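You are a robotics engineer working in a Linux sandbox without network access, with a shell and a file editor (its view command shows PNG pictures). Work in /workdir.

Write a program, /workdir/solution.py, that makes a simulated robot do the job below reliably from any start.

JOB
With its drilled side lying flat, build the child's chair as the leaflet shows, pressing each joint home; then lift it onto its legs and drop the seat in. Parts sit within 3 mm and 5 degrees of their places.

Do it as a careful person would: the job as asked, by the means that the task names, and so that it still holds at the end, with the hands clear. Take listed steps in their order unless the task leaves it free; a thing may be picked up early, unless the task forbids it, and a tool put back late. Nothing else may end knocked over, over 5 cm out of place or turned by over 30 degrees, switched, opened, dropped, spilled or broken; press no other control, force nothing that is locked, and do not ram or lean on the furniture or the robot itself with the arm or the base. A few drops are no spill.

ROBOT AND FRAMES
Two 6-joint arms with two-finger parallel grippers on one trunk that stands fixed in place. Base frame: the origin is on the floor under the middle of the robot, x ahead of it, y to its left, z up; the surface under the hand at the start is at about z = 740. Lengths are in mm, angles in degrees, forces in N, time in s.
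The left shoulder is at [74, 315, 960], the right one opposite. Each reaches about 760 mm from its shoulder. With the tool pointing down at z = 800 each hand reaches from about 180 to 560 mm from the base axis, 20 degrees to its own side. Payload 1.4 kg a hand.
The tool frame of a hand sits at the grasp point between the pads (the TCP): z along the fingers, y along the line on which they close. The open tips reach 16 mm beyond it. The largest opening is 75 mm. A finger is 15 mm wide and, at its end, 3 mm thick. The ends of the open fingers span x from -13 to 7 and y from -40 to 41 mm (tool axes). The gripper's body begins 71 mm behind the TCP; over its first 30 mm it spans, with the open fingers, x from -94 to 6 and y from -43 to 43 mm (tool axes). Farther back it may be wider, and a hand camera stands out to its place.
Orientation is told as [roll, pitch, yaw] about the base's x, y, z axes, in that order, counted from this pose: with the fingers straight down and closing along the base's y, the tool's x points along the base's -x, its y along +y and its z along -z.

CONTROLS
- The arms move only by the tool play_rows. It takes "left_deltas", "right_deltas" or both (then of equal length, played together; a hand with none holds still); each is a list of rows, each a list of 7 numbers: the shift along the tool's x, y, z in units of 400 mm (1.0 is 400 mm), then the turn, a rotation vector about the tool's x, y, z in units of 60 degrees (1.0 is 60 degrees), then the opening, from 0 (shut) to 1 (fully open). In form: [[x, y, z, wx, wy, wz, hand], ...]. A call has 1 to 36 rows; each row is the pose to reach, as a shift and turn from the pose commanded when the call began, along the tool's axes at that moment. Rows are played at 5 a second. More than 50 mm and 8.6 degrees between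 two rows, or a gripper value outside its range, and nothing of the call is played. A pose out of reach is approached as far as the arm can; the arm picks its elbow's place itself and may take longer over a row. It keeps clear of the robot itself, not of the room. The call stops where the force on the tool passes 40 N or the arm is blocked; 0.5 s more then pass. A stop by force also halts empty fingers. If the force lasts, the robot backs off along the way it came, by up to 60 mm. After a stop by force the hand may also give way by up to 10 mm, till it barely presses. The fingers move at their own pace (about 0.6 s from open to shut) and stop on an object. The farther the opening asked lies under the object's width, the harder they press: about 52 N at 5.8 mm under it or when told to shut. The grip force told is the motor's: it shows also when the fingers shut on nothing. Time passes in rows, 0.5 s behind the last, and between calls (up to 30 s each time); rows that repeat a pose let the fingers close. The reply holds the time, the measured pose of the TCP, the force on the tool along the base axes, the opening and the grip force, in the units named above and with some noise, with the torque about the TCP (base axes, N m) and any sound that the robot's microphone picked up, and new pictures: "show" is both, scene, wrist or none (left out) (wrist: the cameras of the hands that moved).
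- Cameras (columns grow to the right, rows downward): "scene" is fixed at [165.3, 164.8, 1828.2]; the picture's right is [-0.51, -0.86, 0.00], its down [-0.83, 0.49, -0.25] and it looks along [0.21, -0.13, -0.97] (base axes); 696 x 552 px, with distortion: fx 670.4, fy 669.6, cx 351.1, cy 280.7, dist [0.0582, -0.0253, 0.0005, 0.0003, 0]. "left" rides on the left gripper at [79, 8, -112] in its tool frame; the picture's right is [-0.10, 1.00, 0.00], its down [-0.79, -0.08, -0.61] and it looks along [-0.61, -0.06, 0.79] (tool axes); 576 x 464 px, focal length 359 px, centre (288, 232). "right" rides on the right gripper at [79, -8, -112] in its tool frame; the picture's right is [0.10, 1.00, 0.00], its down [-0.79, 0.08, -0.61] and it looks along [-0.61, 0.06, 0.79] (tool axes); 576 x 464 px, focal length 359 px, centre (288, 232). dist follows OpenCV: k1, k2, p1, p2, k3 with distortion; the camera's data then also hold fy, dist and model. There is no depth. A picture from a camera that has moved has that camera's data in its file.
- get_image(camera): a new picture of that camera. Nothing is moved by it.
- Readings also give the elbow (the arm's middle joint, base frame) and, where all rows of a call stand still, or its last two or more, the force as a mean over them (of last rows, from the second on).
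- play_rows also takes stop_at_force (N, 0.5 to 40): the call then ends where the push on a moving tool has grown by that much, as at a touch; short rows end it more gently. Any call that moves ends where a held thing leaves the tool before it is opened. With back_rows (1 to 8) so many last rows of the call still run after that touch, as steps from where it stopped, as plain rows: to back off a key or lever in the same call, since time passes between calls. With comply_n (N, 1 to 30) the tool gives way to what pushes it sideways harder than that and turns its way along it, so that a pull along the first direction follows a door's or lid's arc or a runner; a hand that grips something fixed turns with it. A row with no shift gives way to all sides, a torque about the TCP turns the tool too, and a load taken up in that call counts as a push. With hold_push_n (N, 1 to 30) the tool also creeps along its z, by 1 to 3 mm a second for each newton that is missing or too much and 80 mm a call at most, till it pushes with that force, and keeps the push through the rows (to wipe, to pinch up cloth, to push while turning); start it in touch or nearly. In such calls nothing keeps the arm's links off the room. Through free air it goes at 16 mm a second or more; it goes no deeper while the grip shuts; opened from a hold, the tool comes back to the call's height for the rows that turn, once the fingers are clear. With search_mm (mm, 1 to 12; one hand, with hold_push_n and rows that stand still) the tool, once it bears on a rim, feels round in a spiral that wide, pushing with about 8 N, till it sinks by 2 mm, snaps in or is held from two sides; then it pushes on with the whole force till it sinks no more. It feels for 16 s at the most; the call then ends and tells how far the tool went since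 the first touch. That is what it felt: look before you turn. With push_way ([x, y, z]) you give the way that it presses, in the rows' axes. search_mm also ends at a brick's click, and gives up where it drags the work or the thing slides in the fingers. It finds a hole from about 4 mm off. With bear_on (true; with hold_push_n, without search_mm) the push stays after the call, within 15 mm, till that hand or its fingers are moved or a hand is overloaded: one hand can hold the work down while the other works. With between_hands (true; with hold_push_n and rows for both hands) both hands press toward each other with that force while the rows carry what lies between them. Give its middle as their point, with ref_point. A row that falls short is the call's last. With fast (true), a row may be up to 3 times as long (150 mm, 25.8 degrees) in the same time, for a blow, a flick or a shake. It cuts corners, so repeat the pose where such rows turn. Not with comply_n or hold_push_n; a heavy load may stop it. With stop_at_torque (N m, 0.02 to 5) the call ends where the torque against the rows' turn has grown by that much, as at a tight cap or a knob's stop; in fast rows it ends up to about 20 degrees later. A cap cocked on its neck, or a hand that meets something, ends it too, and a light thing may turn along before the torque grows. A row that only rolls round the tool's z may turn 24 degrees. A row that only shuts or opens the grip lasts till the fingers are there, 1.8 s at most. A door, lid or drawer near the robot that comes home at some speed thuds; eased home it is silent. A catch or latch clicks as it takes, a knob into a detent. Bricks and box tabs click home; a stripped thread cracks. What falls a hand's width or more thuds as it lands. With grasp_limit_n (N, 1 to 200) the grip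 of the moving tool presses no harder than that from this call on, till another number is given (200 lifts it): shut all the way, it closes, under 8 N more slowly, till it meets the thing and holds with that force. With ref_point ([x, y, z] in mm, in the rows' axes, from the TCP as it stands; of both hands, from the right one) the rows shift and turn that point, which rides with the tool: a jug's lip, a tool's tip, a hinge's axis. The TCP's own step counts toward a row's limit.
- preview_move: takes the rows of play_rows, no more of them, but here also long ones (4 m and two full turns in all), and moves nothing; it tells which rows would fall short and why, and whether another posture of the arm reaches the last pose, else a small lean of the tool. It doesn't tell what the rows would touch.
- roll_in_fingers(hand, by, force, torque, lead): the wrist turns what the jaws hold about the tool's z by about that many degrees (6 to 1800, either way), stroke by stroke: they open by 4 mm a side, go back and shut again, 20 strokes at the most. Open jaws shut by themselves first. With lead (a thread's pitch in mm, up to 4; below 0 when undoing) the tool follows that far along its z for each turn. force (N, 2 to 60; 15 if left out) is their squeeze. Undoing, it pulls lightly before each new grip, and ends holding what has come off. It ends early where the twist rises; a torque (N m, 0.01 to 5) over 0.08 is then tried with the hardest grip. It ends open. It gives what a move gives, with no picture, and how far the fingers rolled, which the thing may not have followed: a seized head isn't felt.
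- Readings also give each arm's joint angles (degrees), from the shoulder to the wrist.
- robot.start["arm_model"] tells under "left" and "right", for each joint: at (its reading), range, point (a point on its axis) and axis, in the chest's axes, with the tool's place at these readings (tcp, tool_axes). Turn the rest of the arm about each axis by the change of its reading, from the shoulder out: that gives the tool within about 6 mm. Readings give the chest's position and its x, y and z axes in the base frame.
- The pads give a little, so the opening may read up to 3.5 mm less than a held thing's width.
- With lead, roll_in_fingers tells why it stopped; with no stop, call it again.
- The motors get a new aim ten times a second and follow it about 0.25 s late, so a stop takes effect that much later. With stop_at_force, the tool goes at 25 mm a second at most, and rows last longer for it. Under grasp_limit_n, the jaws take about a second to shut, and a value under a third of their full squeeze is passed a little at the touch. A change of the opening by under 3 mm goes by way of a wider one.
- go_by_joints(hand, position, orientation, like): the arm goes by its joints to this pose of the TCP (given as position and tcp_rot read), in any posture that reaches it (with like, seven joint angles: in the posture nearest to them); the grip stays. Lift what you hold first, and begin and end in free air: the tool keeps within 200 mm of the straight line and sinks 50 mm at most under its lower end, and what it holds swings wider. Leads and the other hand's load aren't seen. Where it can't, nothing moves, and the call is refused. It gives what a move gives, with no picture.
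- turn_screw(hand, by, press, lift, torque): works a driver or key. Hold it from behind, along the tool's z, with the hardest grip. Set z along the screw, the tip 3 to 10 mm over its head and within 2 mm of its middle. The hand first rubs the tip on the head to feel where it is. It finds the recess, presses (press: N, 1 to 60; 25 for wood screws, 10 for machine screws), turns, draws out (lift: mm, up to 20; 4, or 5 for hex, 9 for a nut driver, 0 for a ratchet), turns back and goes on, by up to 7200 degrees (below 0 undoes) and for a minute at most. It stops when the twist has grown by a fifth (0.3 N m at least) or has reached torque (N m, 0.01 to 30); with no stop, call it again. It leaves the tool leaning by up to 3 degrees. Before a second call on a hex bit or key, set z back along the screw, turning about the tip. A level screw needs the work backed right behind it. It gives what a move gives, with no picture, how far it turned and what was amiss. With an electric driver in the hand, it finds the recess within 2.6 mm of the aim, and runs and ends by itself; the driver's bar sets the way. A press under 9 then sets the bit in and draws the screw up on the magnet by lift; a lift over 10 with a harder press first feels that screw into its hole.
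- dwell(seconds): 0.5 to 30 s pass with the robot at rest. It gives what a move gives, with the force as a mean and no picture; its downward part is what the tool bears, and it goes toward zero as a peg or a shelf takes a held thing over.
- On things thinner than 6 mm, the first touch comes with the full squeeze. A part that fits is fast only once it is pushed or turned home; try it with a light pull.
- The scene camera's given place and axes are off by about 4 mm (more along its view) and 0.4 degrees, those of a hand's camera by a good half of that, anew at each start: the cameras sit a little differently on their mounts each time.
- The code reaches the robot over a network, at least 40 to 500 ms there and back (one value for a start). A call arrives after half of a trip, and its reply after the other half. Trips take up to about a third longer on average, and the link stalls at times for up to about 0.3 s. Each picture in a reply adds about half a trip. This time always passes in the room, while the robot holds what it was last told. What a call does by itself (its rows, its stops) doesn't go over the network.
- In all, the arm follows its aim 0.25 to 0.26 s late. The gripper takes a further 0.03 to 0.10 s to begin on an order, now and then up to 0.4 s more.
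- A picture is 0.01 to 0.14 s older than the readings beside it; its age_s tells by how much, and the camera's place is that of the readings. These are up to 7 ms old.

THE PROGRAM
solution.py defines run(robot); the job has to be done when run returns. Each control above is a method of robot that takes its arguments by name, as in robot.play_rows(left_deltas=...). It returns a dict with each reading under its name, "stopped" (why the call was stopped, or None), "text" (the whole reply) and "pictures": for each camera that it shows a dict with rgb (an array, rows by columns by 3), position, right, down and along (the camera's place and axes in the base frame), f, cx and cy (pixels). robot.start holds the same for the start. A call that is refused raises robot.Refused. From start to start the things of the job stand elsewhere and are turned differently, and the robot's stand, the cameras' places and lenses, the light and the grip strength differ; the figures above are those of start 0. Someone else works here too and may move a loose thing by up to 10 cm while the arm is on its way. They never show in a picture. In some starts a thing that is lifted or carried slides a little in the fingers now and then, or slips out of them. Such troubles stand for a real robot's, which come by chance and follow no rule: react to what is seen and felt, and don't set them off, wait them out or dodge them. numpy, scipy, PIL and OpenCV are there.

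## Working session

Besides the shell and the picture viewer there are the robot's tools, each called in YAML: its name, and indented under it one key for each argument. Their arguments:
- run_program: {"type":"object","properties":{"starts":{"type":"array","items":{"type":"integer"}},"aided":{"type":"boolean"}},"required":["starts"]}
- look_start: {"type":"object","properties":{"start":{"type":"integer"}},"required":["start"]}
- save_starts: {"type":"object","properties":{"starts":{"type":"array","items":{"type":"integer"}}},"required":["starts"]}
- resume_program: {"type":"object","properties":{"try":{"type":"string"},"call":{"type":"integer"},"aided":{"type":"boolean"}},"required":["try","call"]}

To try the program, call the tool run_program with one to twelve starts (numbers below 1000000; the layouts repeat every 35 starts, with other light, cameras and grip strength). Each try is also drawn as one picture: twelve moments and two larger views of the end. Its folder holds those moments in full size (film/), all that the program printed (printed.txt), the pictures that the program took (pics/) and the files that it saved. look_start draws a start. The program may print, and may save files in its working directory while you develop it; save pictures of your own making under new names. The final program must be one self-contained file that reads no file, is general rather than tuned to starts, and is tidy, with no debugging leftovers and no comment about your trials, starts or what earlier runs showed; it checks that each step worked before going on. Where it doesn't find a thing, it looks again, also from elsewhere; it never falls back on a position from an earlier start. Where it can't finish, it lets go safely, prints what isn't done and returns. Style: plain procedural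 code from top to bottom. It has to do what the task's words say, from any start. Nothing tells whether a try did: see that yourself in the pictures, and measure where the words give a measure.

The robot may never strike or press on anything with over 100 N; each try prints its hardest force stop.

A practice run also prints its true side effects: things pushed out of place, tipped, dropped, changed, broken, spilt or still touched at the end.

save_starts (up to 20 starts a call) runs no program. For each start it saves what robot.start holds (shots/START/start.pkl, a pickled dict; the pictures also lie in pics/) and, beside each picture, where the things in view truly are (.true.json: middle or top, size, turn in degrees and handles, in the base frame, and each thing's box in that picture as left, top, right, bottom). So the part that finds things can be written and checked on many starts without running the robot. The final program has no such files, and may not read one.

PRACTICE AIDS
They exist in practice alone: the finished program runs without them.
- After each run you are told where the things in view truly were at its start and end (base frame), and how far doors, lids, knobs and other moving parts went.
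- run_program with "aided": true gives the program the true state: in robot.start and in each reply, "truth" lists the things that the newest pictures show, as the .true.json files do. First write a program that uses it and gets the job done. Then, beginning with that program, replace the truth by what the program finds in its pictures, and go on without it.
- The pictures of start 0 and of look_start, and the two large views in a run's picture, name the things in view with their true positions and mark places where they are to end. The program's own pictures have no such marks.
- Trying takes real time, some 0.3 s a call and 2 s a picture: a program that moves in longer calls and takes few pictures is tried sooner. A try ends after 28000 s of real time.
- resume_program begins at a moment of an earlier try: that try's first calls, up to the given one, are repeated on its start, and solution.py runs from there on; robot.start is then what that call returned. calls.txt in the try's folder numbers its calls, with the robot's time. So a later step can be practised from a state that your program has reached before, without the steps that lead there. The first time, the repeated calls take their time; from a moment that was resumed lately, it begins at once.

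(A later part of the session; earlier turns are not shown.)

View /workdir/v/m.png

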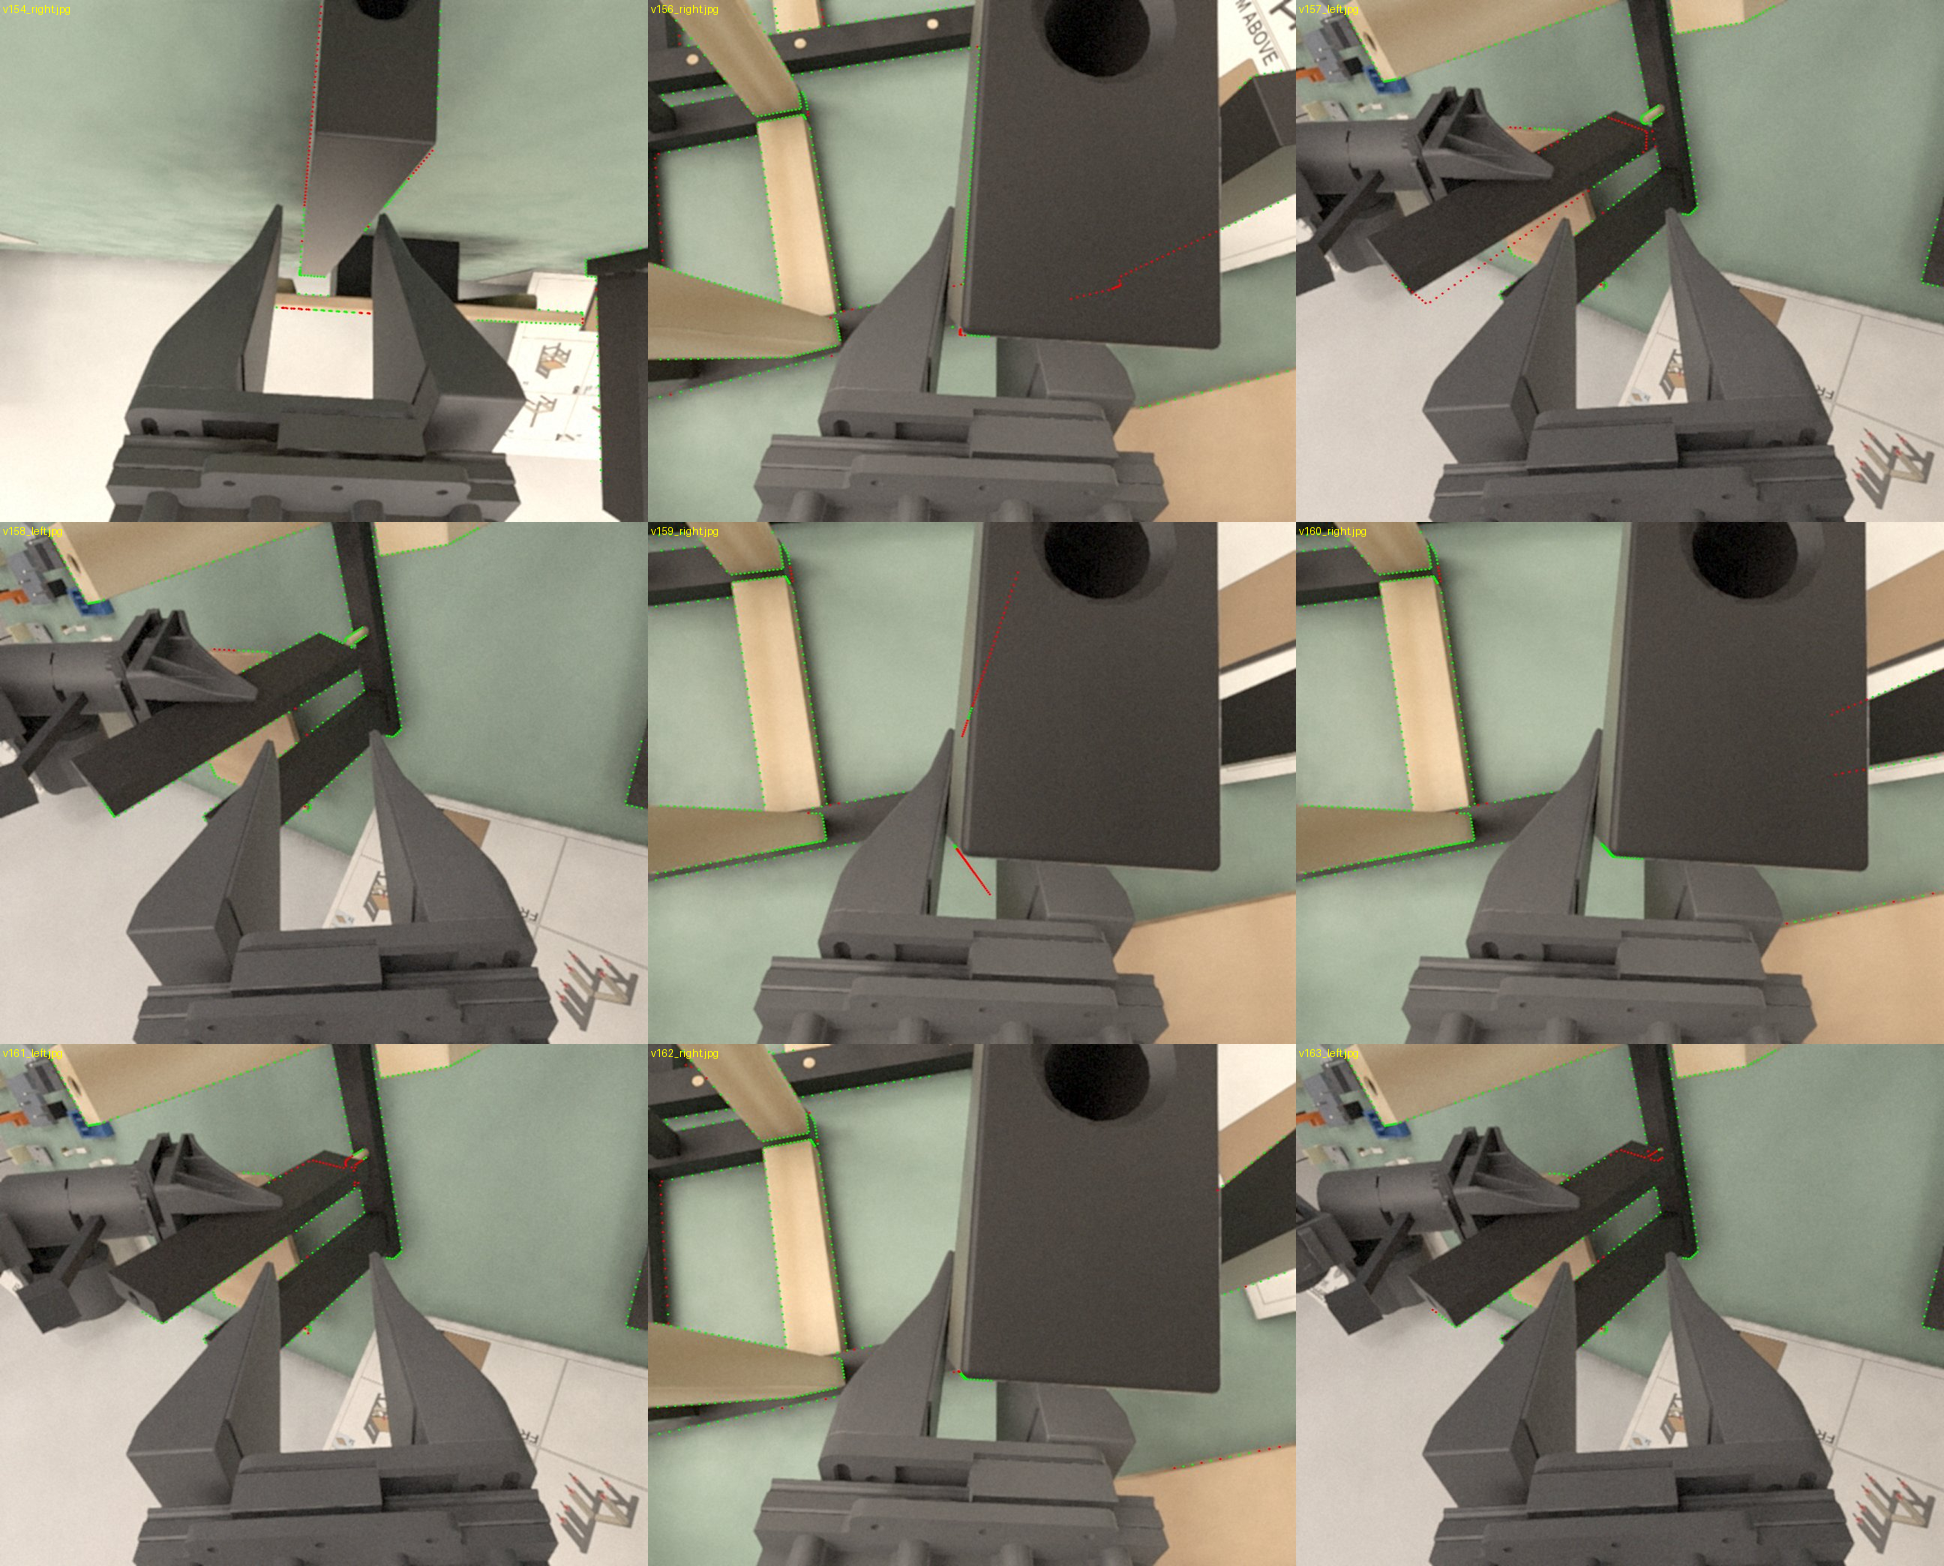

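```bash
cd /workdir && wc -l src/*.py && cat src/g_handle.py
```

```text
   140 src/a_geometry.py
   105 src/b_arm.py
   173 src/c_belief.py
   280 src/d_vision.py
   147 src/d_zfind.py
   310 src/e_motion.py
   242 src/f_look.py
   386 src/g_handle.py
   593 src/h_build.py
   105 src/i_run.py
  2481 total
# ---------------------------------------------------------------- choosing a grasp

WOOD = 5.4e-6
SPARE, LEAST_SPARE = 17, 9
NO_PLAN = {"cost": np.inf}
SLIDE = spread((2.5, 0.3, 2.5), (0.5, 1.5, 0.5))


def cheapest_first(options):
    return sorted((option for option in options if option[0] < np.inf), key=lambda option: option[0])


def strain(hand, T, centre=None, weight=0):
    """A cost that grows as a pose, with a weight at a centre in the tool's frame, nears the end of the arm's reach."""
    q = inverse(hand, inv(THINGS[hand + " base"]["T"]) @ T) - BELIEF["mean"][ARMS[hand]["at"]][:6]
    free = leeway(q)
    if weight > 2 and free > 0:
        if overload(hand, q, centre, weight) > 1 or wrench(hand, q, centre, weight) > 200:
            return np.inf
        free = min(free, leeway(q - sag(hand, q, centre, weight)) + 2 * DEG)
    return np.inf if free < 3 * DEG else max(0, 1 - free / (25 * DEG)) ** 2


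def crowding(hand, T, around, opening):
    """A cost that grows as the arm comes near the obstacles."""
    room = clearance(hand, joints_for(hand, T), around, 22, opening=opening)
    return np.inf if room < 8 else 2 * (1 - room / 22) ** 2


def exits(T):
    """Directions in which open fingers may leave a grasp: back along the tool, or more upward."""
    ways = np.array([up * UP - (1 - up) * T[:3, 2] for up in (0, 0.3, 0.6, 1)])
    return ways / np.linalg.norm(ways, axis=1)[:, None]


def way_out(hand, T, around, opening):
    options = []
    for k, way in enumerate(exits(T)):
        poses = [shift(*way * s) @ T for s in np.linspace(0, 50, 5)[1:]]
        costs = [min(strain(hand, P) + 4 * crowding(hand, P, around, opening), 20) for P in poses]
        options.append((0.1 * k + np.mean(costs), way))
    return cheapest_first(options)[0][1]


def clear_of_arm(hand, name, T, tool):
    links = arm_shapes(hand, inverse(hand, tool), 0)[1:4]
    return gap_between(placed(links), placed([(T @ S, solids) for S, solids in cargo(name)]), 20) >= 20


def choose(hands, name, grasps, stations, rises):
    """The best way to hold a thing at each of several stations and to raise it there. A grasp is a cost,
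    a tool pose in the thing's frame and a width; a station lists costs and poses that would do for the thing."""
    options, load, (centre, weight) = [], placed(cargo(name)), heft(name)
    for hand, (cost, G, width) in itertools.product(hands, grasps):
        ranked, cost = [], cost + 0.5 * JOB["setbacks"] * RANDOM.random()
        for station, rise in zip(stations, np.broadcast_to(rises, len(stations))):
            reached = []
            for c, T in cheapest_first((c + strain(hand, T @ G), T) for c, T in station):
                away = (shift(*way * 50) @ T @ G for way in exits(T @ G))
                tools = [T @ G, shift(0, 0, rise) @ T @ G, next((P for P in away if strain(hand, P) < 1), None)]
                c += strain(hand, tools[1], apply(inv(G), centre), weight)
                reached.append((np.inf if tools[2] is None else c, T, tools))
            ranked.append(cheapest_first(reached))
            if not ranked[-1]:
                break
        else:
            if gap_between(placed([(G, LINKS[6])]), load, 8) >= 8 and gap_between(placed(fingers(G, width + SPARE)), load, 5) >= 5:
                options += [(cost + risk + sum(poses[0][0] for poses in ranked), ranked,
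                             {"name": name, "hand": hand, "G": G, "width": width, "spare": spare, "poses": []})
                            for risk, spare in ((0, SPARE), (1.5, LEAST_SPARE))]
    best, around = NO_PLAN, {hand: obstacles(hand, name, parked=True) for hand in hands}
    for bound, ranked, plan in cheapest_first(options):
        for poses in ranked:
            bound -= poses[0][0]
            least, chosen = best["cost"] - bound, None
            for cost, T, tools in poses:
                for P, share in zip(tools, (1, 0.5, 0.5)):
                    if cost < least:
                        cost += share * crowding(plan["hand"], P, around[plan["hand"]], plan["width"] + plan["spare"])
                if cost < least and clear_of_arm(plan["hand"], name, T, tools[0]):
                    least, chosen = cost, T
            if chosen is None:
                break
            bound += least
            plan["poses"].append(chosen)
        else:
            best = dict(plan, cost=bound)
    return best


def headroom(hand, T, burden):
    """How far to raise a load from the table: 40 mm, unless the wrist comes to its end before."""
    return next((z for z in range(40, 20, -4) if strain(hand, shift(0, 0, z) @ T, *burden) < np.inf), 20)


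def has_way(plan):
    """Whether the arm has a free way from a plan's second station to the first with the thing, and on to its rest without."""
    name, hand, G = plan["name"], plan["hand"], plan["G"]
    (centre, weight), end = heft(name), plan["poses"][0]
    burden = apply(inv(G), centre), weight
    start, goal = (joints_for(hand, shift(0, 0, headroom(hand, T @ G, burden)) @ T @ G) for T in plan["poses"][:2])
    note('way?', 'plan', hand, float(plan['cost']), G[:3, 2], G[:3, 3], start / DEG, goal / DEG)  #DEV
    if not find_way(hand, start, goal, obstacles(hand, name, parked=True), [(inv(G) @ S, solids) for S, solids in cargo(name)],
                    burden, plan["width"]):
        return False
    around = obstacles(hand, name, parked=True, more=[(end @ S, solids) for S, solids in cargo(name)])
    opening = plan["width"] + plan["spare"]
    start = joints_for(hand, shift(*way_out(hand, end @ G, around, opening) * 50) @ end @ G)
    return bool(find_way(hand, np.clip(start, LOW, HIGH), REST[hand], around, [], NO_BURDEN, opening))


def heft(carrier):
    """The centre of mass and the weight of the wood that rides on a hand or a part."""
    pieces = [(apply(T, s["middle"]), np.ptp(s["corners"], axis=0).prod() * WOOD) for T, solids in cargo(carrier) for s in solids]
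    centres, weights = zip(*pieces)
    return np.average(centres, axis=0, weights=weights), sum(weights)


def on_table(points, margin):
    ring = np.array([S[:2, 0] * margin for S in turns(8)])
    cells = np.clip((points[:, None, :2] + ring - GRID[0, 0]) / 2, 0, np.array(GRID.shape[:2]) - 1).astype(int)
    return JOB["table"][tuple(cells.T)].all()


def free_spots(name, spots, gap):
    """Those of the poses at which a thing rests safely on the table, this far from all else and with nothing over it."""
    around, load, centre = obstacles("right", name, parked=True), cargo(name), heft(name)[0]
    for T in spots:
        if on_table(apply(T, [centre]), 50) and all(
                gap_between(placed([(shift(0, 0, z) @ T @ S, s) for S, s in load]), around, gap) >= gap for z in (0, 45)):
            yield T


# ---------------------------------------------------------------- handling


def support_of(name):
    """The thing on the table that carries this one."""
    while THINGS[name]["parent"] in THINGS:
        name = THINGS[name]["parent"]
    return name


def missed(name):
    THINGS[support_of(name)]["suspect"] = True
    return Mishap(f"{name} is not where it was")


def grasp(robot, plan):
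    """Takes hold of a thing as planned. Gives the hand."""
    if plan is NO_PLAN:
        raise Mishap("no arm gets at the part")
    name, hand, G, width = (plan[key] for key in ("name", "hand", "G", "width"))
    note('plan', name, hand, float(plan["cost"]), plan["spare"], G[:3, 2], G[:3, 3], *[(joints_for(hand, T @ G) / DEG).round() for T in plan["poses"]])  #DEV
    arm = ARMS[hand]
    park(robot, PARTNER[hand])
    arm.update(opening=min(width + plan["spare"], 75), spare=plan["spare"])
    way = way_out(hand, where(name) @ G, obstacles(hand, parked=True), arm["opening"])
    reply = travel(robot, hand, joints_for(hand, shift(*way * 50) @ where(name) @ G), "wrist")
    loosen(support_of(name), lying(3, 1))
    if not sees(view_in(reply, hand), name):
        raise missed(name)
    if not sees(view_in(ease(robot, hand, shift(*way * min(3 * width, 38)) @ where(name) @ G, "wrist", 0.8), hand), name):
        raise missed(name)
    note('doubt', doubt(name, hand, apply(where(name), G[:3, 3])))  #DEV
    if doubt(name, hand, apply(where(name), G[:3, 3])).max() > 2:
        track(picture(robot, "scene"))
        note('doubt2', doubt(name, hand, apply(where(name), G[:3, 3])))  #DEV
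        if doubt(name, hand, apply(where(name), G[:3, 3])).max() > 2 and not JOB["setbacks"]:
            THINGS[support_of(name)]["suspect"] = True
            raise Mishap(f"too little of {name} is in sight")
    for _ in range(3):
        ease(robot, hand, where(name) @ G, learn=0.4)
        if not 1.2 + width / 20 < apart(where(hand), where(name) @ G)[0] < 7:
            break
    if apart(where(hand), where(name) @ G)[0] > 5:
        raise missed(name)
    set_jaws(robot, hand, 0)
    note('grasped', name, arm['gap'], truth(name))  #DEV
    if not width - 4.5 < arm["gap"] < width + 3:
        if is_dowel(name) and arm["gap"] < 3 and JOB["setbacks"]:
            attach(name, None)
        raise missed(name)
    arm.update({"holds": name, "width": arm["gap"], "empty bias": arm["bias"], "source": (THINGS[name]["parent"], THINGS[name]["T"])})
    attach(name, hand)
    loosen(name, spread((0.4, 1.2, 0.4), 1.5), where(hand))
    return hand


def check_hold(hand, view):
    """Feels whether the hand still holds its thing, and sees how that sits in the fingers.
    Whether a dowel has slid shows only from the side."""
    name = ARMS[hand]["holds"]
    feel_hold(hand)
    shares = track(view)
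    if shares.get(name, 1) < 0.6 and (not is_dowel(name) or view["camera"] == PARTNER[hand]):
        cov, was, fits = BELIEF["cov"].copy(), THINGS[name]["T"], []
        loosen(name, spread((6, 0.5, 6), (2, 7, 2)), where(hand))
        for turn in (0, 12, -12, 24, -24, 36, -36) if view["camera"] == PARTNER[hand] else (0,):
            THINGS[name]["T"] = pose(rot(1, turn * DEG)) @ was
            fits.append((best_match(view, [name])[2].get(name, 0) - 0.25 * bool(turn), THINGS[name]["T"]))
            if fits[-1][0] > 0.7:
                break
        share, THINGS[name]["T"] = max(fits, key=lambda fit: fit[0])
        if share > shares[name] + 0.2:
            note('SLID', name, [round(fit[0], 2) for fit in fits])  #DEV
            return track(view)
        note('NOT SLID', name)  #DEV
        BELIEF["cov"], THINGS[name]["T"] = cov, was
    return shares


def lift(robot, hand, height):
    """Raises what a hand holds, drawing it out first if something overhangs it."""
    name = ARMS[hand]["holds"]
    ARMS[hand]["burden"] = heft(hand)
    if ARMS[hand]["source"][0] is None and not rides_on("upper", "lower"):
        draws = [shift(way * s, 0, 2) for s in range(0, 80, 8) for way in (-1, 1)]
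        clear = next(free_spots(name, [D @ where(name) for D in draws], 5), where(name))
        if apart(clear, where(name))[0] > 5:
            ease(robot, hand, clear @ inv(THINGS[name]["T"]))
    check_hold(hand, view_in(glide(robot, hand, shift(0, 0, height) @ where(hand), "wrist", 8), hand))
    note('lifted', truth(name), where(hand)[:3, 3], ARMS[hand]['force'], ARMS[hand]['burden'])  #DEV


def release(robot, hand, onto, spare=None, way=None):
    """Lets go of a thing that now rests on another, or on the table, and draws back."""
    arm = ARMS[hand]
    name, heavy = arm["holds"], arm["burden"][1] > 1.5
    attach(name, onto)
    arm.update(holds=None, burden=NO_BURDEN, bias=arm["empty bias"])
    if heavy:
        ease(robot, hand, where(hand))
    set_jaws(robot, hand, arm["width"] + (spare or arm["spare"] + 1))
    loosen(name, spread(1, 1))
    return draw_back(robot, hand, way)


def draw_back(robot, hand, way=None):
    if way is None:
        way = way_out(hand, where(hand), obstacles(hand, parked=True), ARMS[hand]["opening"])
    return glide(robot, hand, shift(*way * 50) @ where(hand), "wrist", 9)


def holding_at(hand, base, S):
    """The tool's pose at which what it holds has the pose S in the frame of base."""
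    return where(base) @ S @ inv(THINGS[ARMS[hand]["holds"]]["T"])


def offsets(name, base, S, points):
    """How far points of a thing are from where the pose S in the frame of base has them."""
    return apply(inv(where(base)) @ where(name), points) - apply(S, points)


def watch(robot, hand, points, swerve=0.0):
    """A view of points of what a hand holds, from the other hand if that can have one."""
    points = apply(where(ARMS[hand]["holds"]), points)
    return look_at(robot, PARTNER[hand], points, 190 + np.ptp(points, axis=0).max() / 2, swerve, 35 * DEG) or picture(robot, "scene")


def bring_near(robot, hand, base, S, watched=None):
    """Carries what a hand holds to the pose S in the frame of base. Gives the camera that watches these points of it.
    A dowel is watched only if it looks amiss."""
    name, watcher = ARMS[hand]["holds"], None
    reply = travel(robot, hand, joints_for(hand, holding_at(hand, base, S)), "wrist")
    loosen(name, SLIDE * (0.3 if is_dowel(name) else 1), where(hand))
    loosen(support_of(base), lying(3, 1))
    shares = check_hold(hand, view_in(reply, hand))
    if is_dowel(name) and shares.get(name, 1) < 0.45:
        note('AMISS', shares[name])  #DEV
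        loosen(name, SLIDE, where(hand))
        watched = [(0, 0, -20)]
    if watched is not None:
        view = watch(robot, hand, watched)
        watcher = view["camera"]
        shares.update(check_hold(hand, view))
    if shares.get(base, 1) < 0.4:
        raise missed(base)
    return watcher


def line_up(robot, hand, base, S, tips, watcher, axes=(0, 1)):
    """Moves what a hand holds till its points tips are seen where the pose S has them, along these axes of base.
    Tells whether they are near enough."""
    name = ARMS[hand]["holds"]
    for k in range(5):
        if leeway(joints_for(hand, holding_at(hand, base, S))) < -3 * DEG:
            raise Mishap(f"the {hand} arm cannot bring {name} to its place")
        check_hold(hand, view_in(ease(robot, hand, holding_at(hand, base, S), "wrist", 0.7), hand))
        if watcher:
            check_hold(hand, picture(robot, watcher))
        note('look', offsets(name, base, S, tips).ravel(), doubt(name, base, apply(where(name), tips[0])), truth(name), truth(base))  #DEV
        off = np.linalg.norm(offsets(name, base, S, tips)[:, axes], axis=1).max()
        if off < 0.9 + 0.15 * k:
            break
    return off < 3.5 and doubt(name, base, apply(where(name), tips[0]))[:2].max() < 4


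def mate(robot, hand, base, S, tips, depth, watched=None):
    """Lowers what a hand holds to the pose S in the frame of base. Its points tips engage this far above that."""
    def sink(height):
        ease(robot, hand, holding_at(hand, base, shift(0, 0, height) @ S), pace=5)
        note('entered', offsets(name, base, S, tips).ravel(), truth(name))  #DEV
        return offsets(name, base, S, tips)[:, 2].mean()

    def astray():
        """Whether it has gone down beside its place."""
        if watcher and np.linalg.norm(offsets(name, base, S, tips)[:, :2].mean(0)) > 3.5:
            loosen(support_of(base), lying(3, 1))
            check_hold(hand, picture(robot, watcher))
            note('ASTRAY?', offsets(name, base, S, tips).ravel())  #DEV
        return np.linalg.norm(offsets(name, base, S, tips)[:, :2].mean(0)) > 8

    name = ARMS[hand]["holds"]
    watcher = bring_near(robot, hand, base, shift(0, 0, depth + 22) @ S, watched)
    for attempt in range(4):
        if attempt:
            note('AGAIN', name)  #DEV
            glide(robot, hand, holding_at(hand, base, shift(0, 0, depth + 10) @ S))
            loosen(name, SLIDE, where(hand))
            loosen(support_of(base), lying(3, 1))
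            view = watch(robot, hand, tips if watched is None else watched, (0, 0.6, -0.6)[attempt - 1])
            watcher = view["camera"]
            check_hold(hand, view)
        if not line_up(robot, hand, base, shift(0, 0, depth + 5) @ S, tips, watcher):
            continue
        left = sink(depth - 10)
        if left > depth - 3:
            note('STIR')  #DEV
            touching = holding_at(hand, base, shift(0, 0, min(left, depth + 3) - 1.5) @ S)
            stir(robot, hand, touching, apply(where(name), tips).mean(0), 4.5 + attempt)
            left = sink(depth - 10)
        for height in (-2, -5):
            if 2 < left < depth - 1.5:
                left = sink(max(height, left - 18))
        if left < depth - 9 and not astray():
            return
    raise Mishap(f"{name} does not go home")


def snap_home(robot, hand, point, forces):
    """Presses harder and harder till a joint is heard to snap."""
    for force in forces:
        if not HEARD["snap"]:
            press(robot, hand, point, force)
    return HEARD["snap"]


def set_down(robot, hand, T):
    """Lays what a hand holds on the table at the pose T."""
    name = ARMS[hand]["holds"]
    height = headroom(hand, holding_at(hand, None, T), ARMS[hand]["burden"])
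    reply = travel(robot, hand, joints_for(hand, holding_at(hand, None, shift(0, 0, height) @ T)), "wrist")
    loosen(name, spread((2.5, 0.3, 2.5), 2), where(hand))
    check_hold(hand, view_in(reply, hand))
    note('hover', untwist(inv(T) @ where(name)) / spread(1, 1), truth(name))  #DEV
    ease(robot, hand, holding_at(hand, None, shift(0, 0, 20) @ T), learn=0.7)
    ease(robot, hand, holding_at(hand, None, T))
    note('down', untwist(inv(T) @ where(name)) / spread(1, 1), truth(name))  #DEV
    if np.dot(apart(where(name), T), (1, 150)) > 35:
        raise Mishap(f"{name} does not come down on the table")
    reply = release(robot, hand, None)
    put(name, T, lying(4, 2))
    if not sees(view_in(reply, hand), name):
        raise missed(name)


def carry(robot, plan):
    """Takes a thing from its plan's second station to the first, on the table."""
    hand = grasp(robot, plan)
    lift(robot, hand, headroom(hand, where(hand), heft(hand)))
    set_down(robot, hand, plan["poses"][0])


def lay_handier(robot, name, spots, plan_laying, plan_from, gain=0.8):
    """Lays a thing at the one of these spots from which it is best taken further, if that is enough of a gain."""
    layings = (plan_laying(name, spot) for spot in spots)
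    layings = list(itertools.islice((plan for plan in layings if plan is not NO_PLAN), 70))
    least = min((plan["cost"] for plan in layings), default=0)
    then = plan_from([(0.5 * (plan["cost"] - least), plan["poses"][0]) for plan in layings])
    if then["cost"] < plan_from([(0, where(name))])["cost"] - gain:
        laying = min(layings, key=lambda plan: apart(plan["poses"][0], then["poses"][1])[0])
        if name.startswith("rail") or has_way(laying):
            carry(robot, laying)
```

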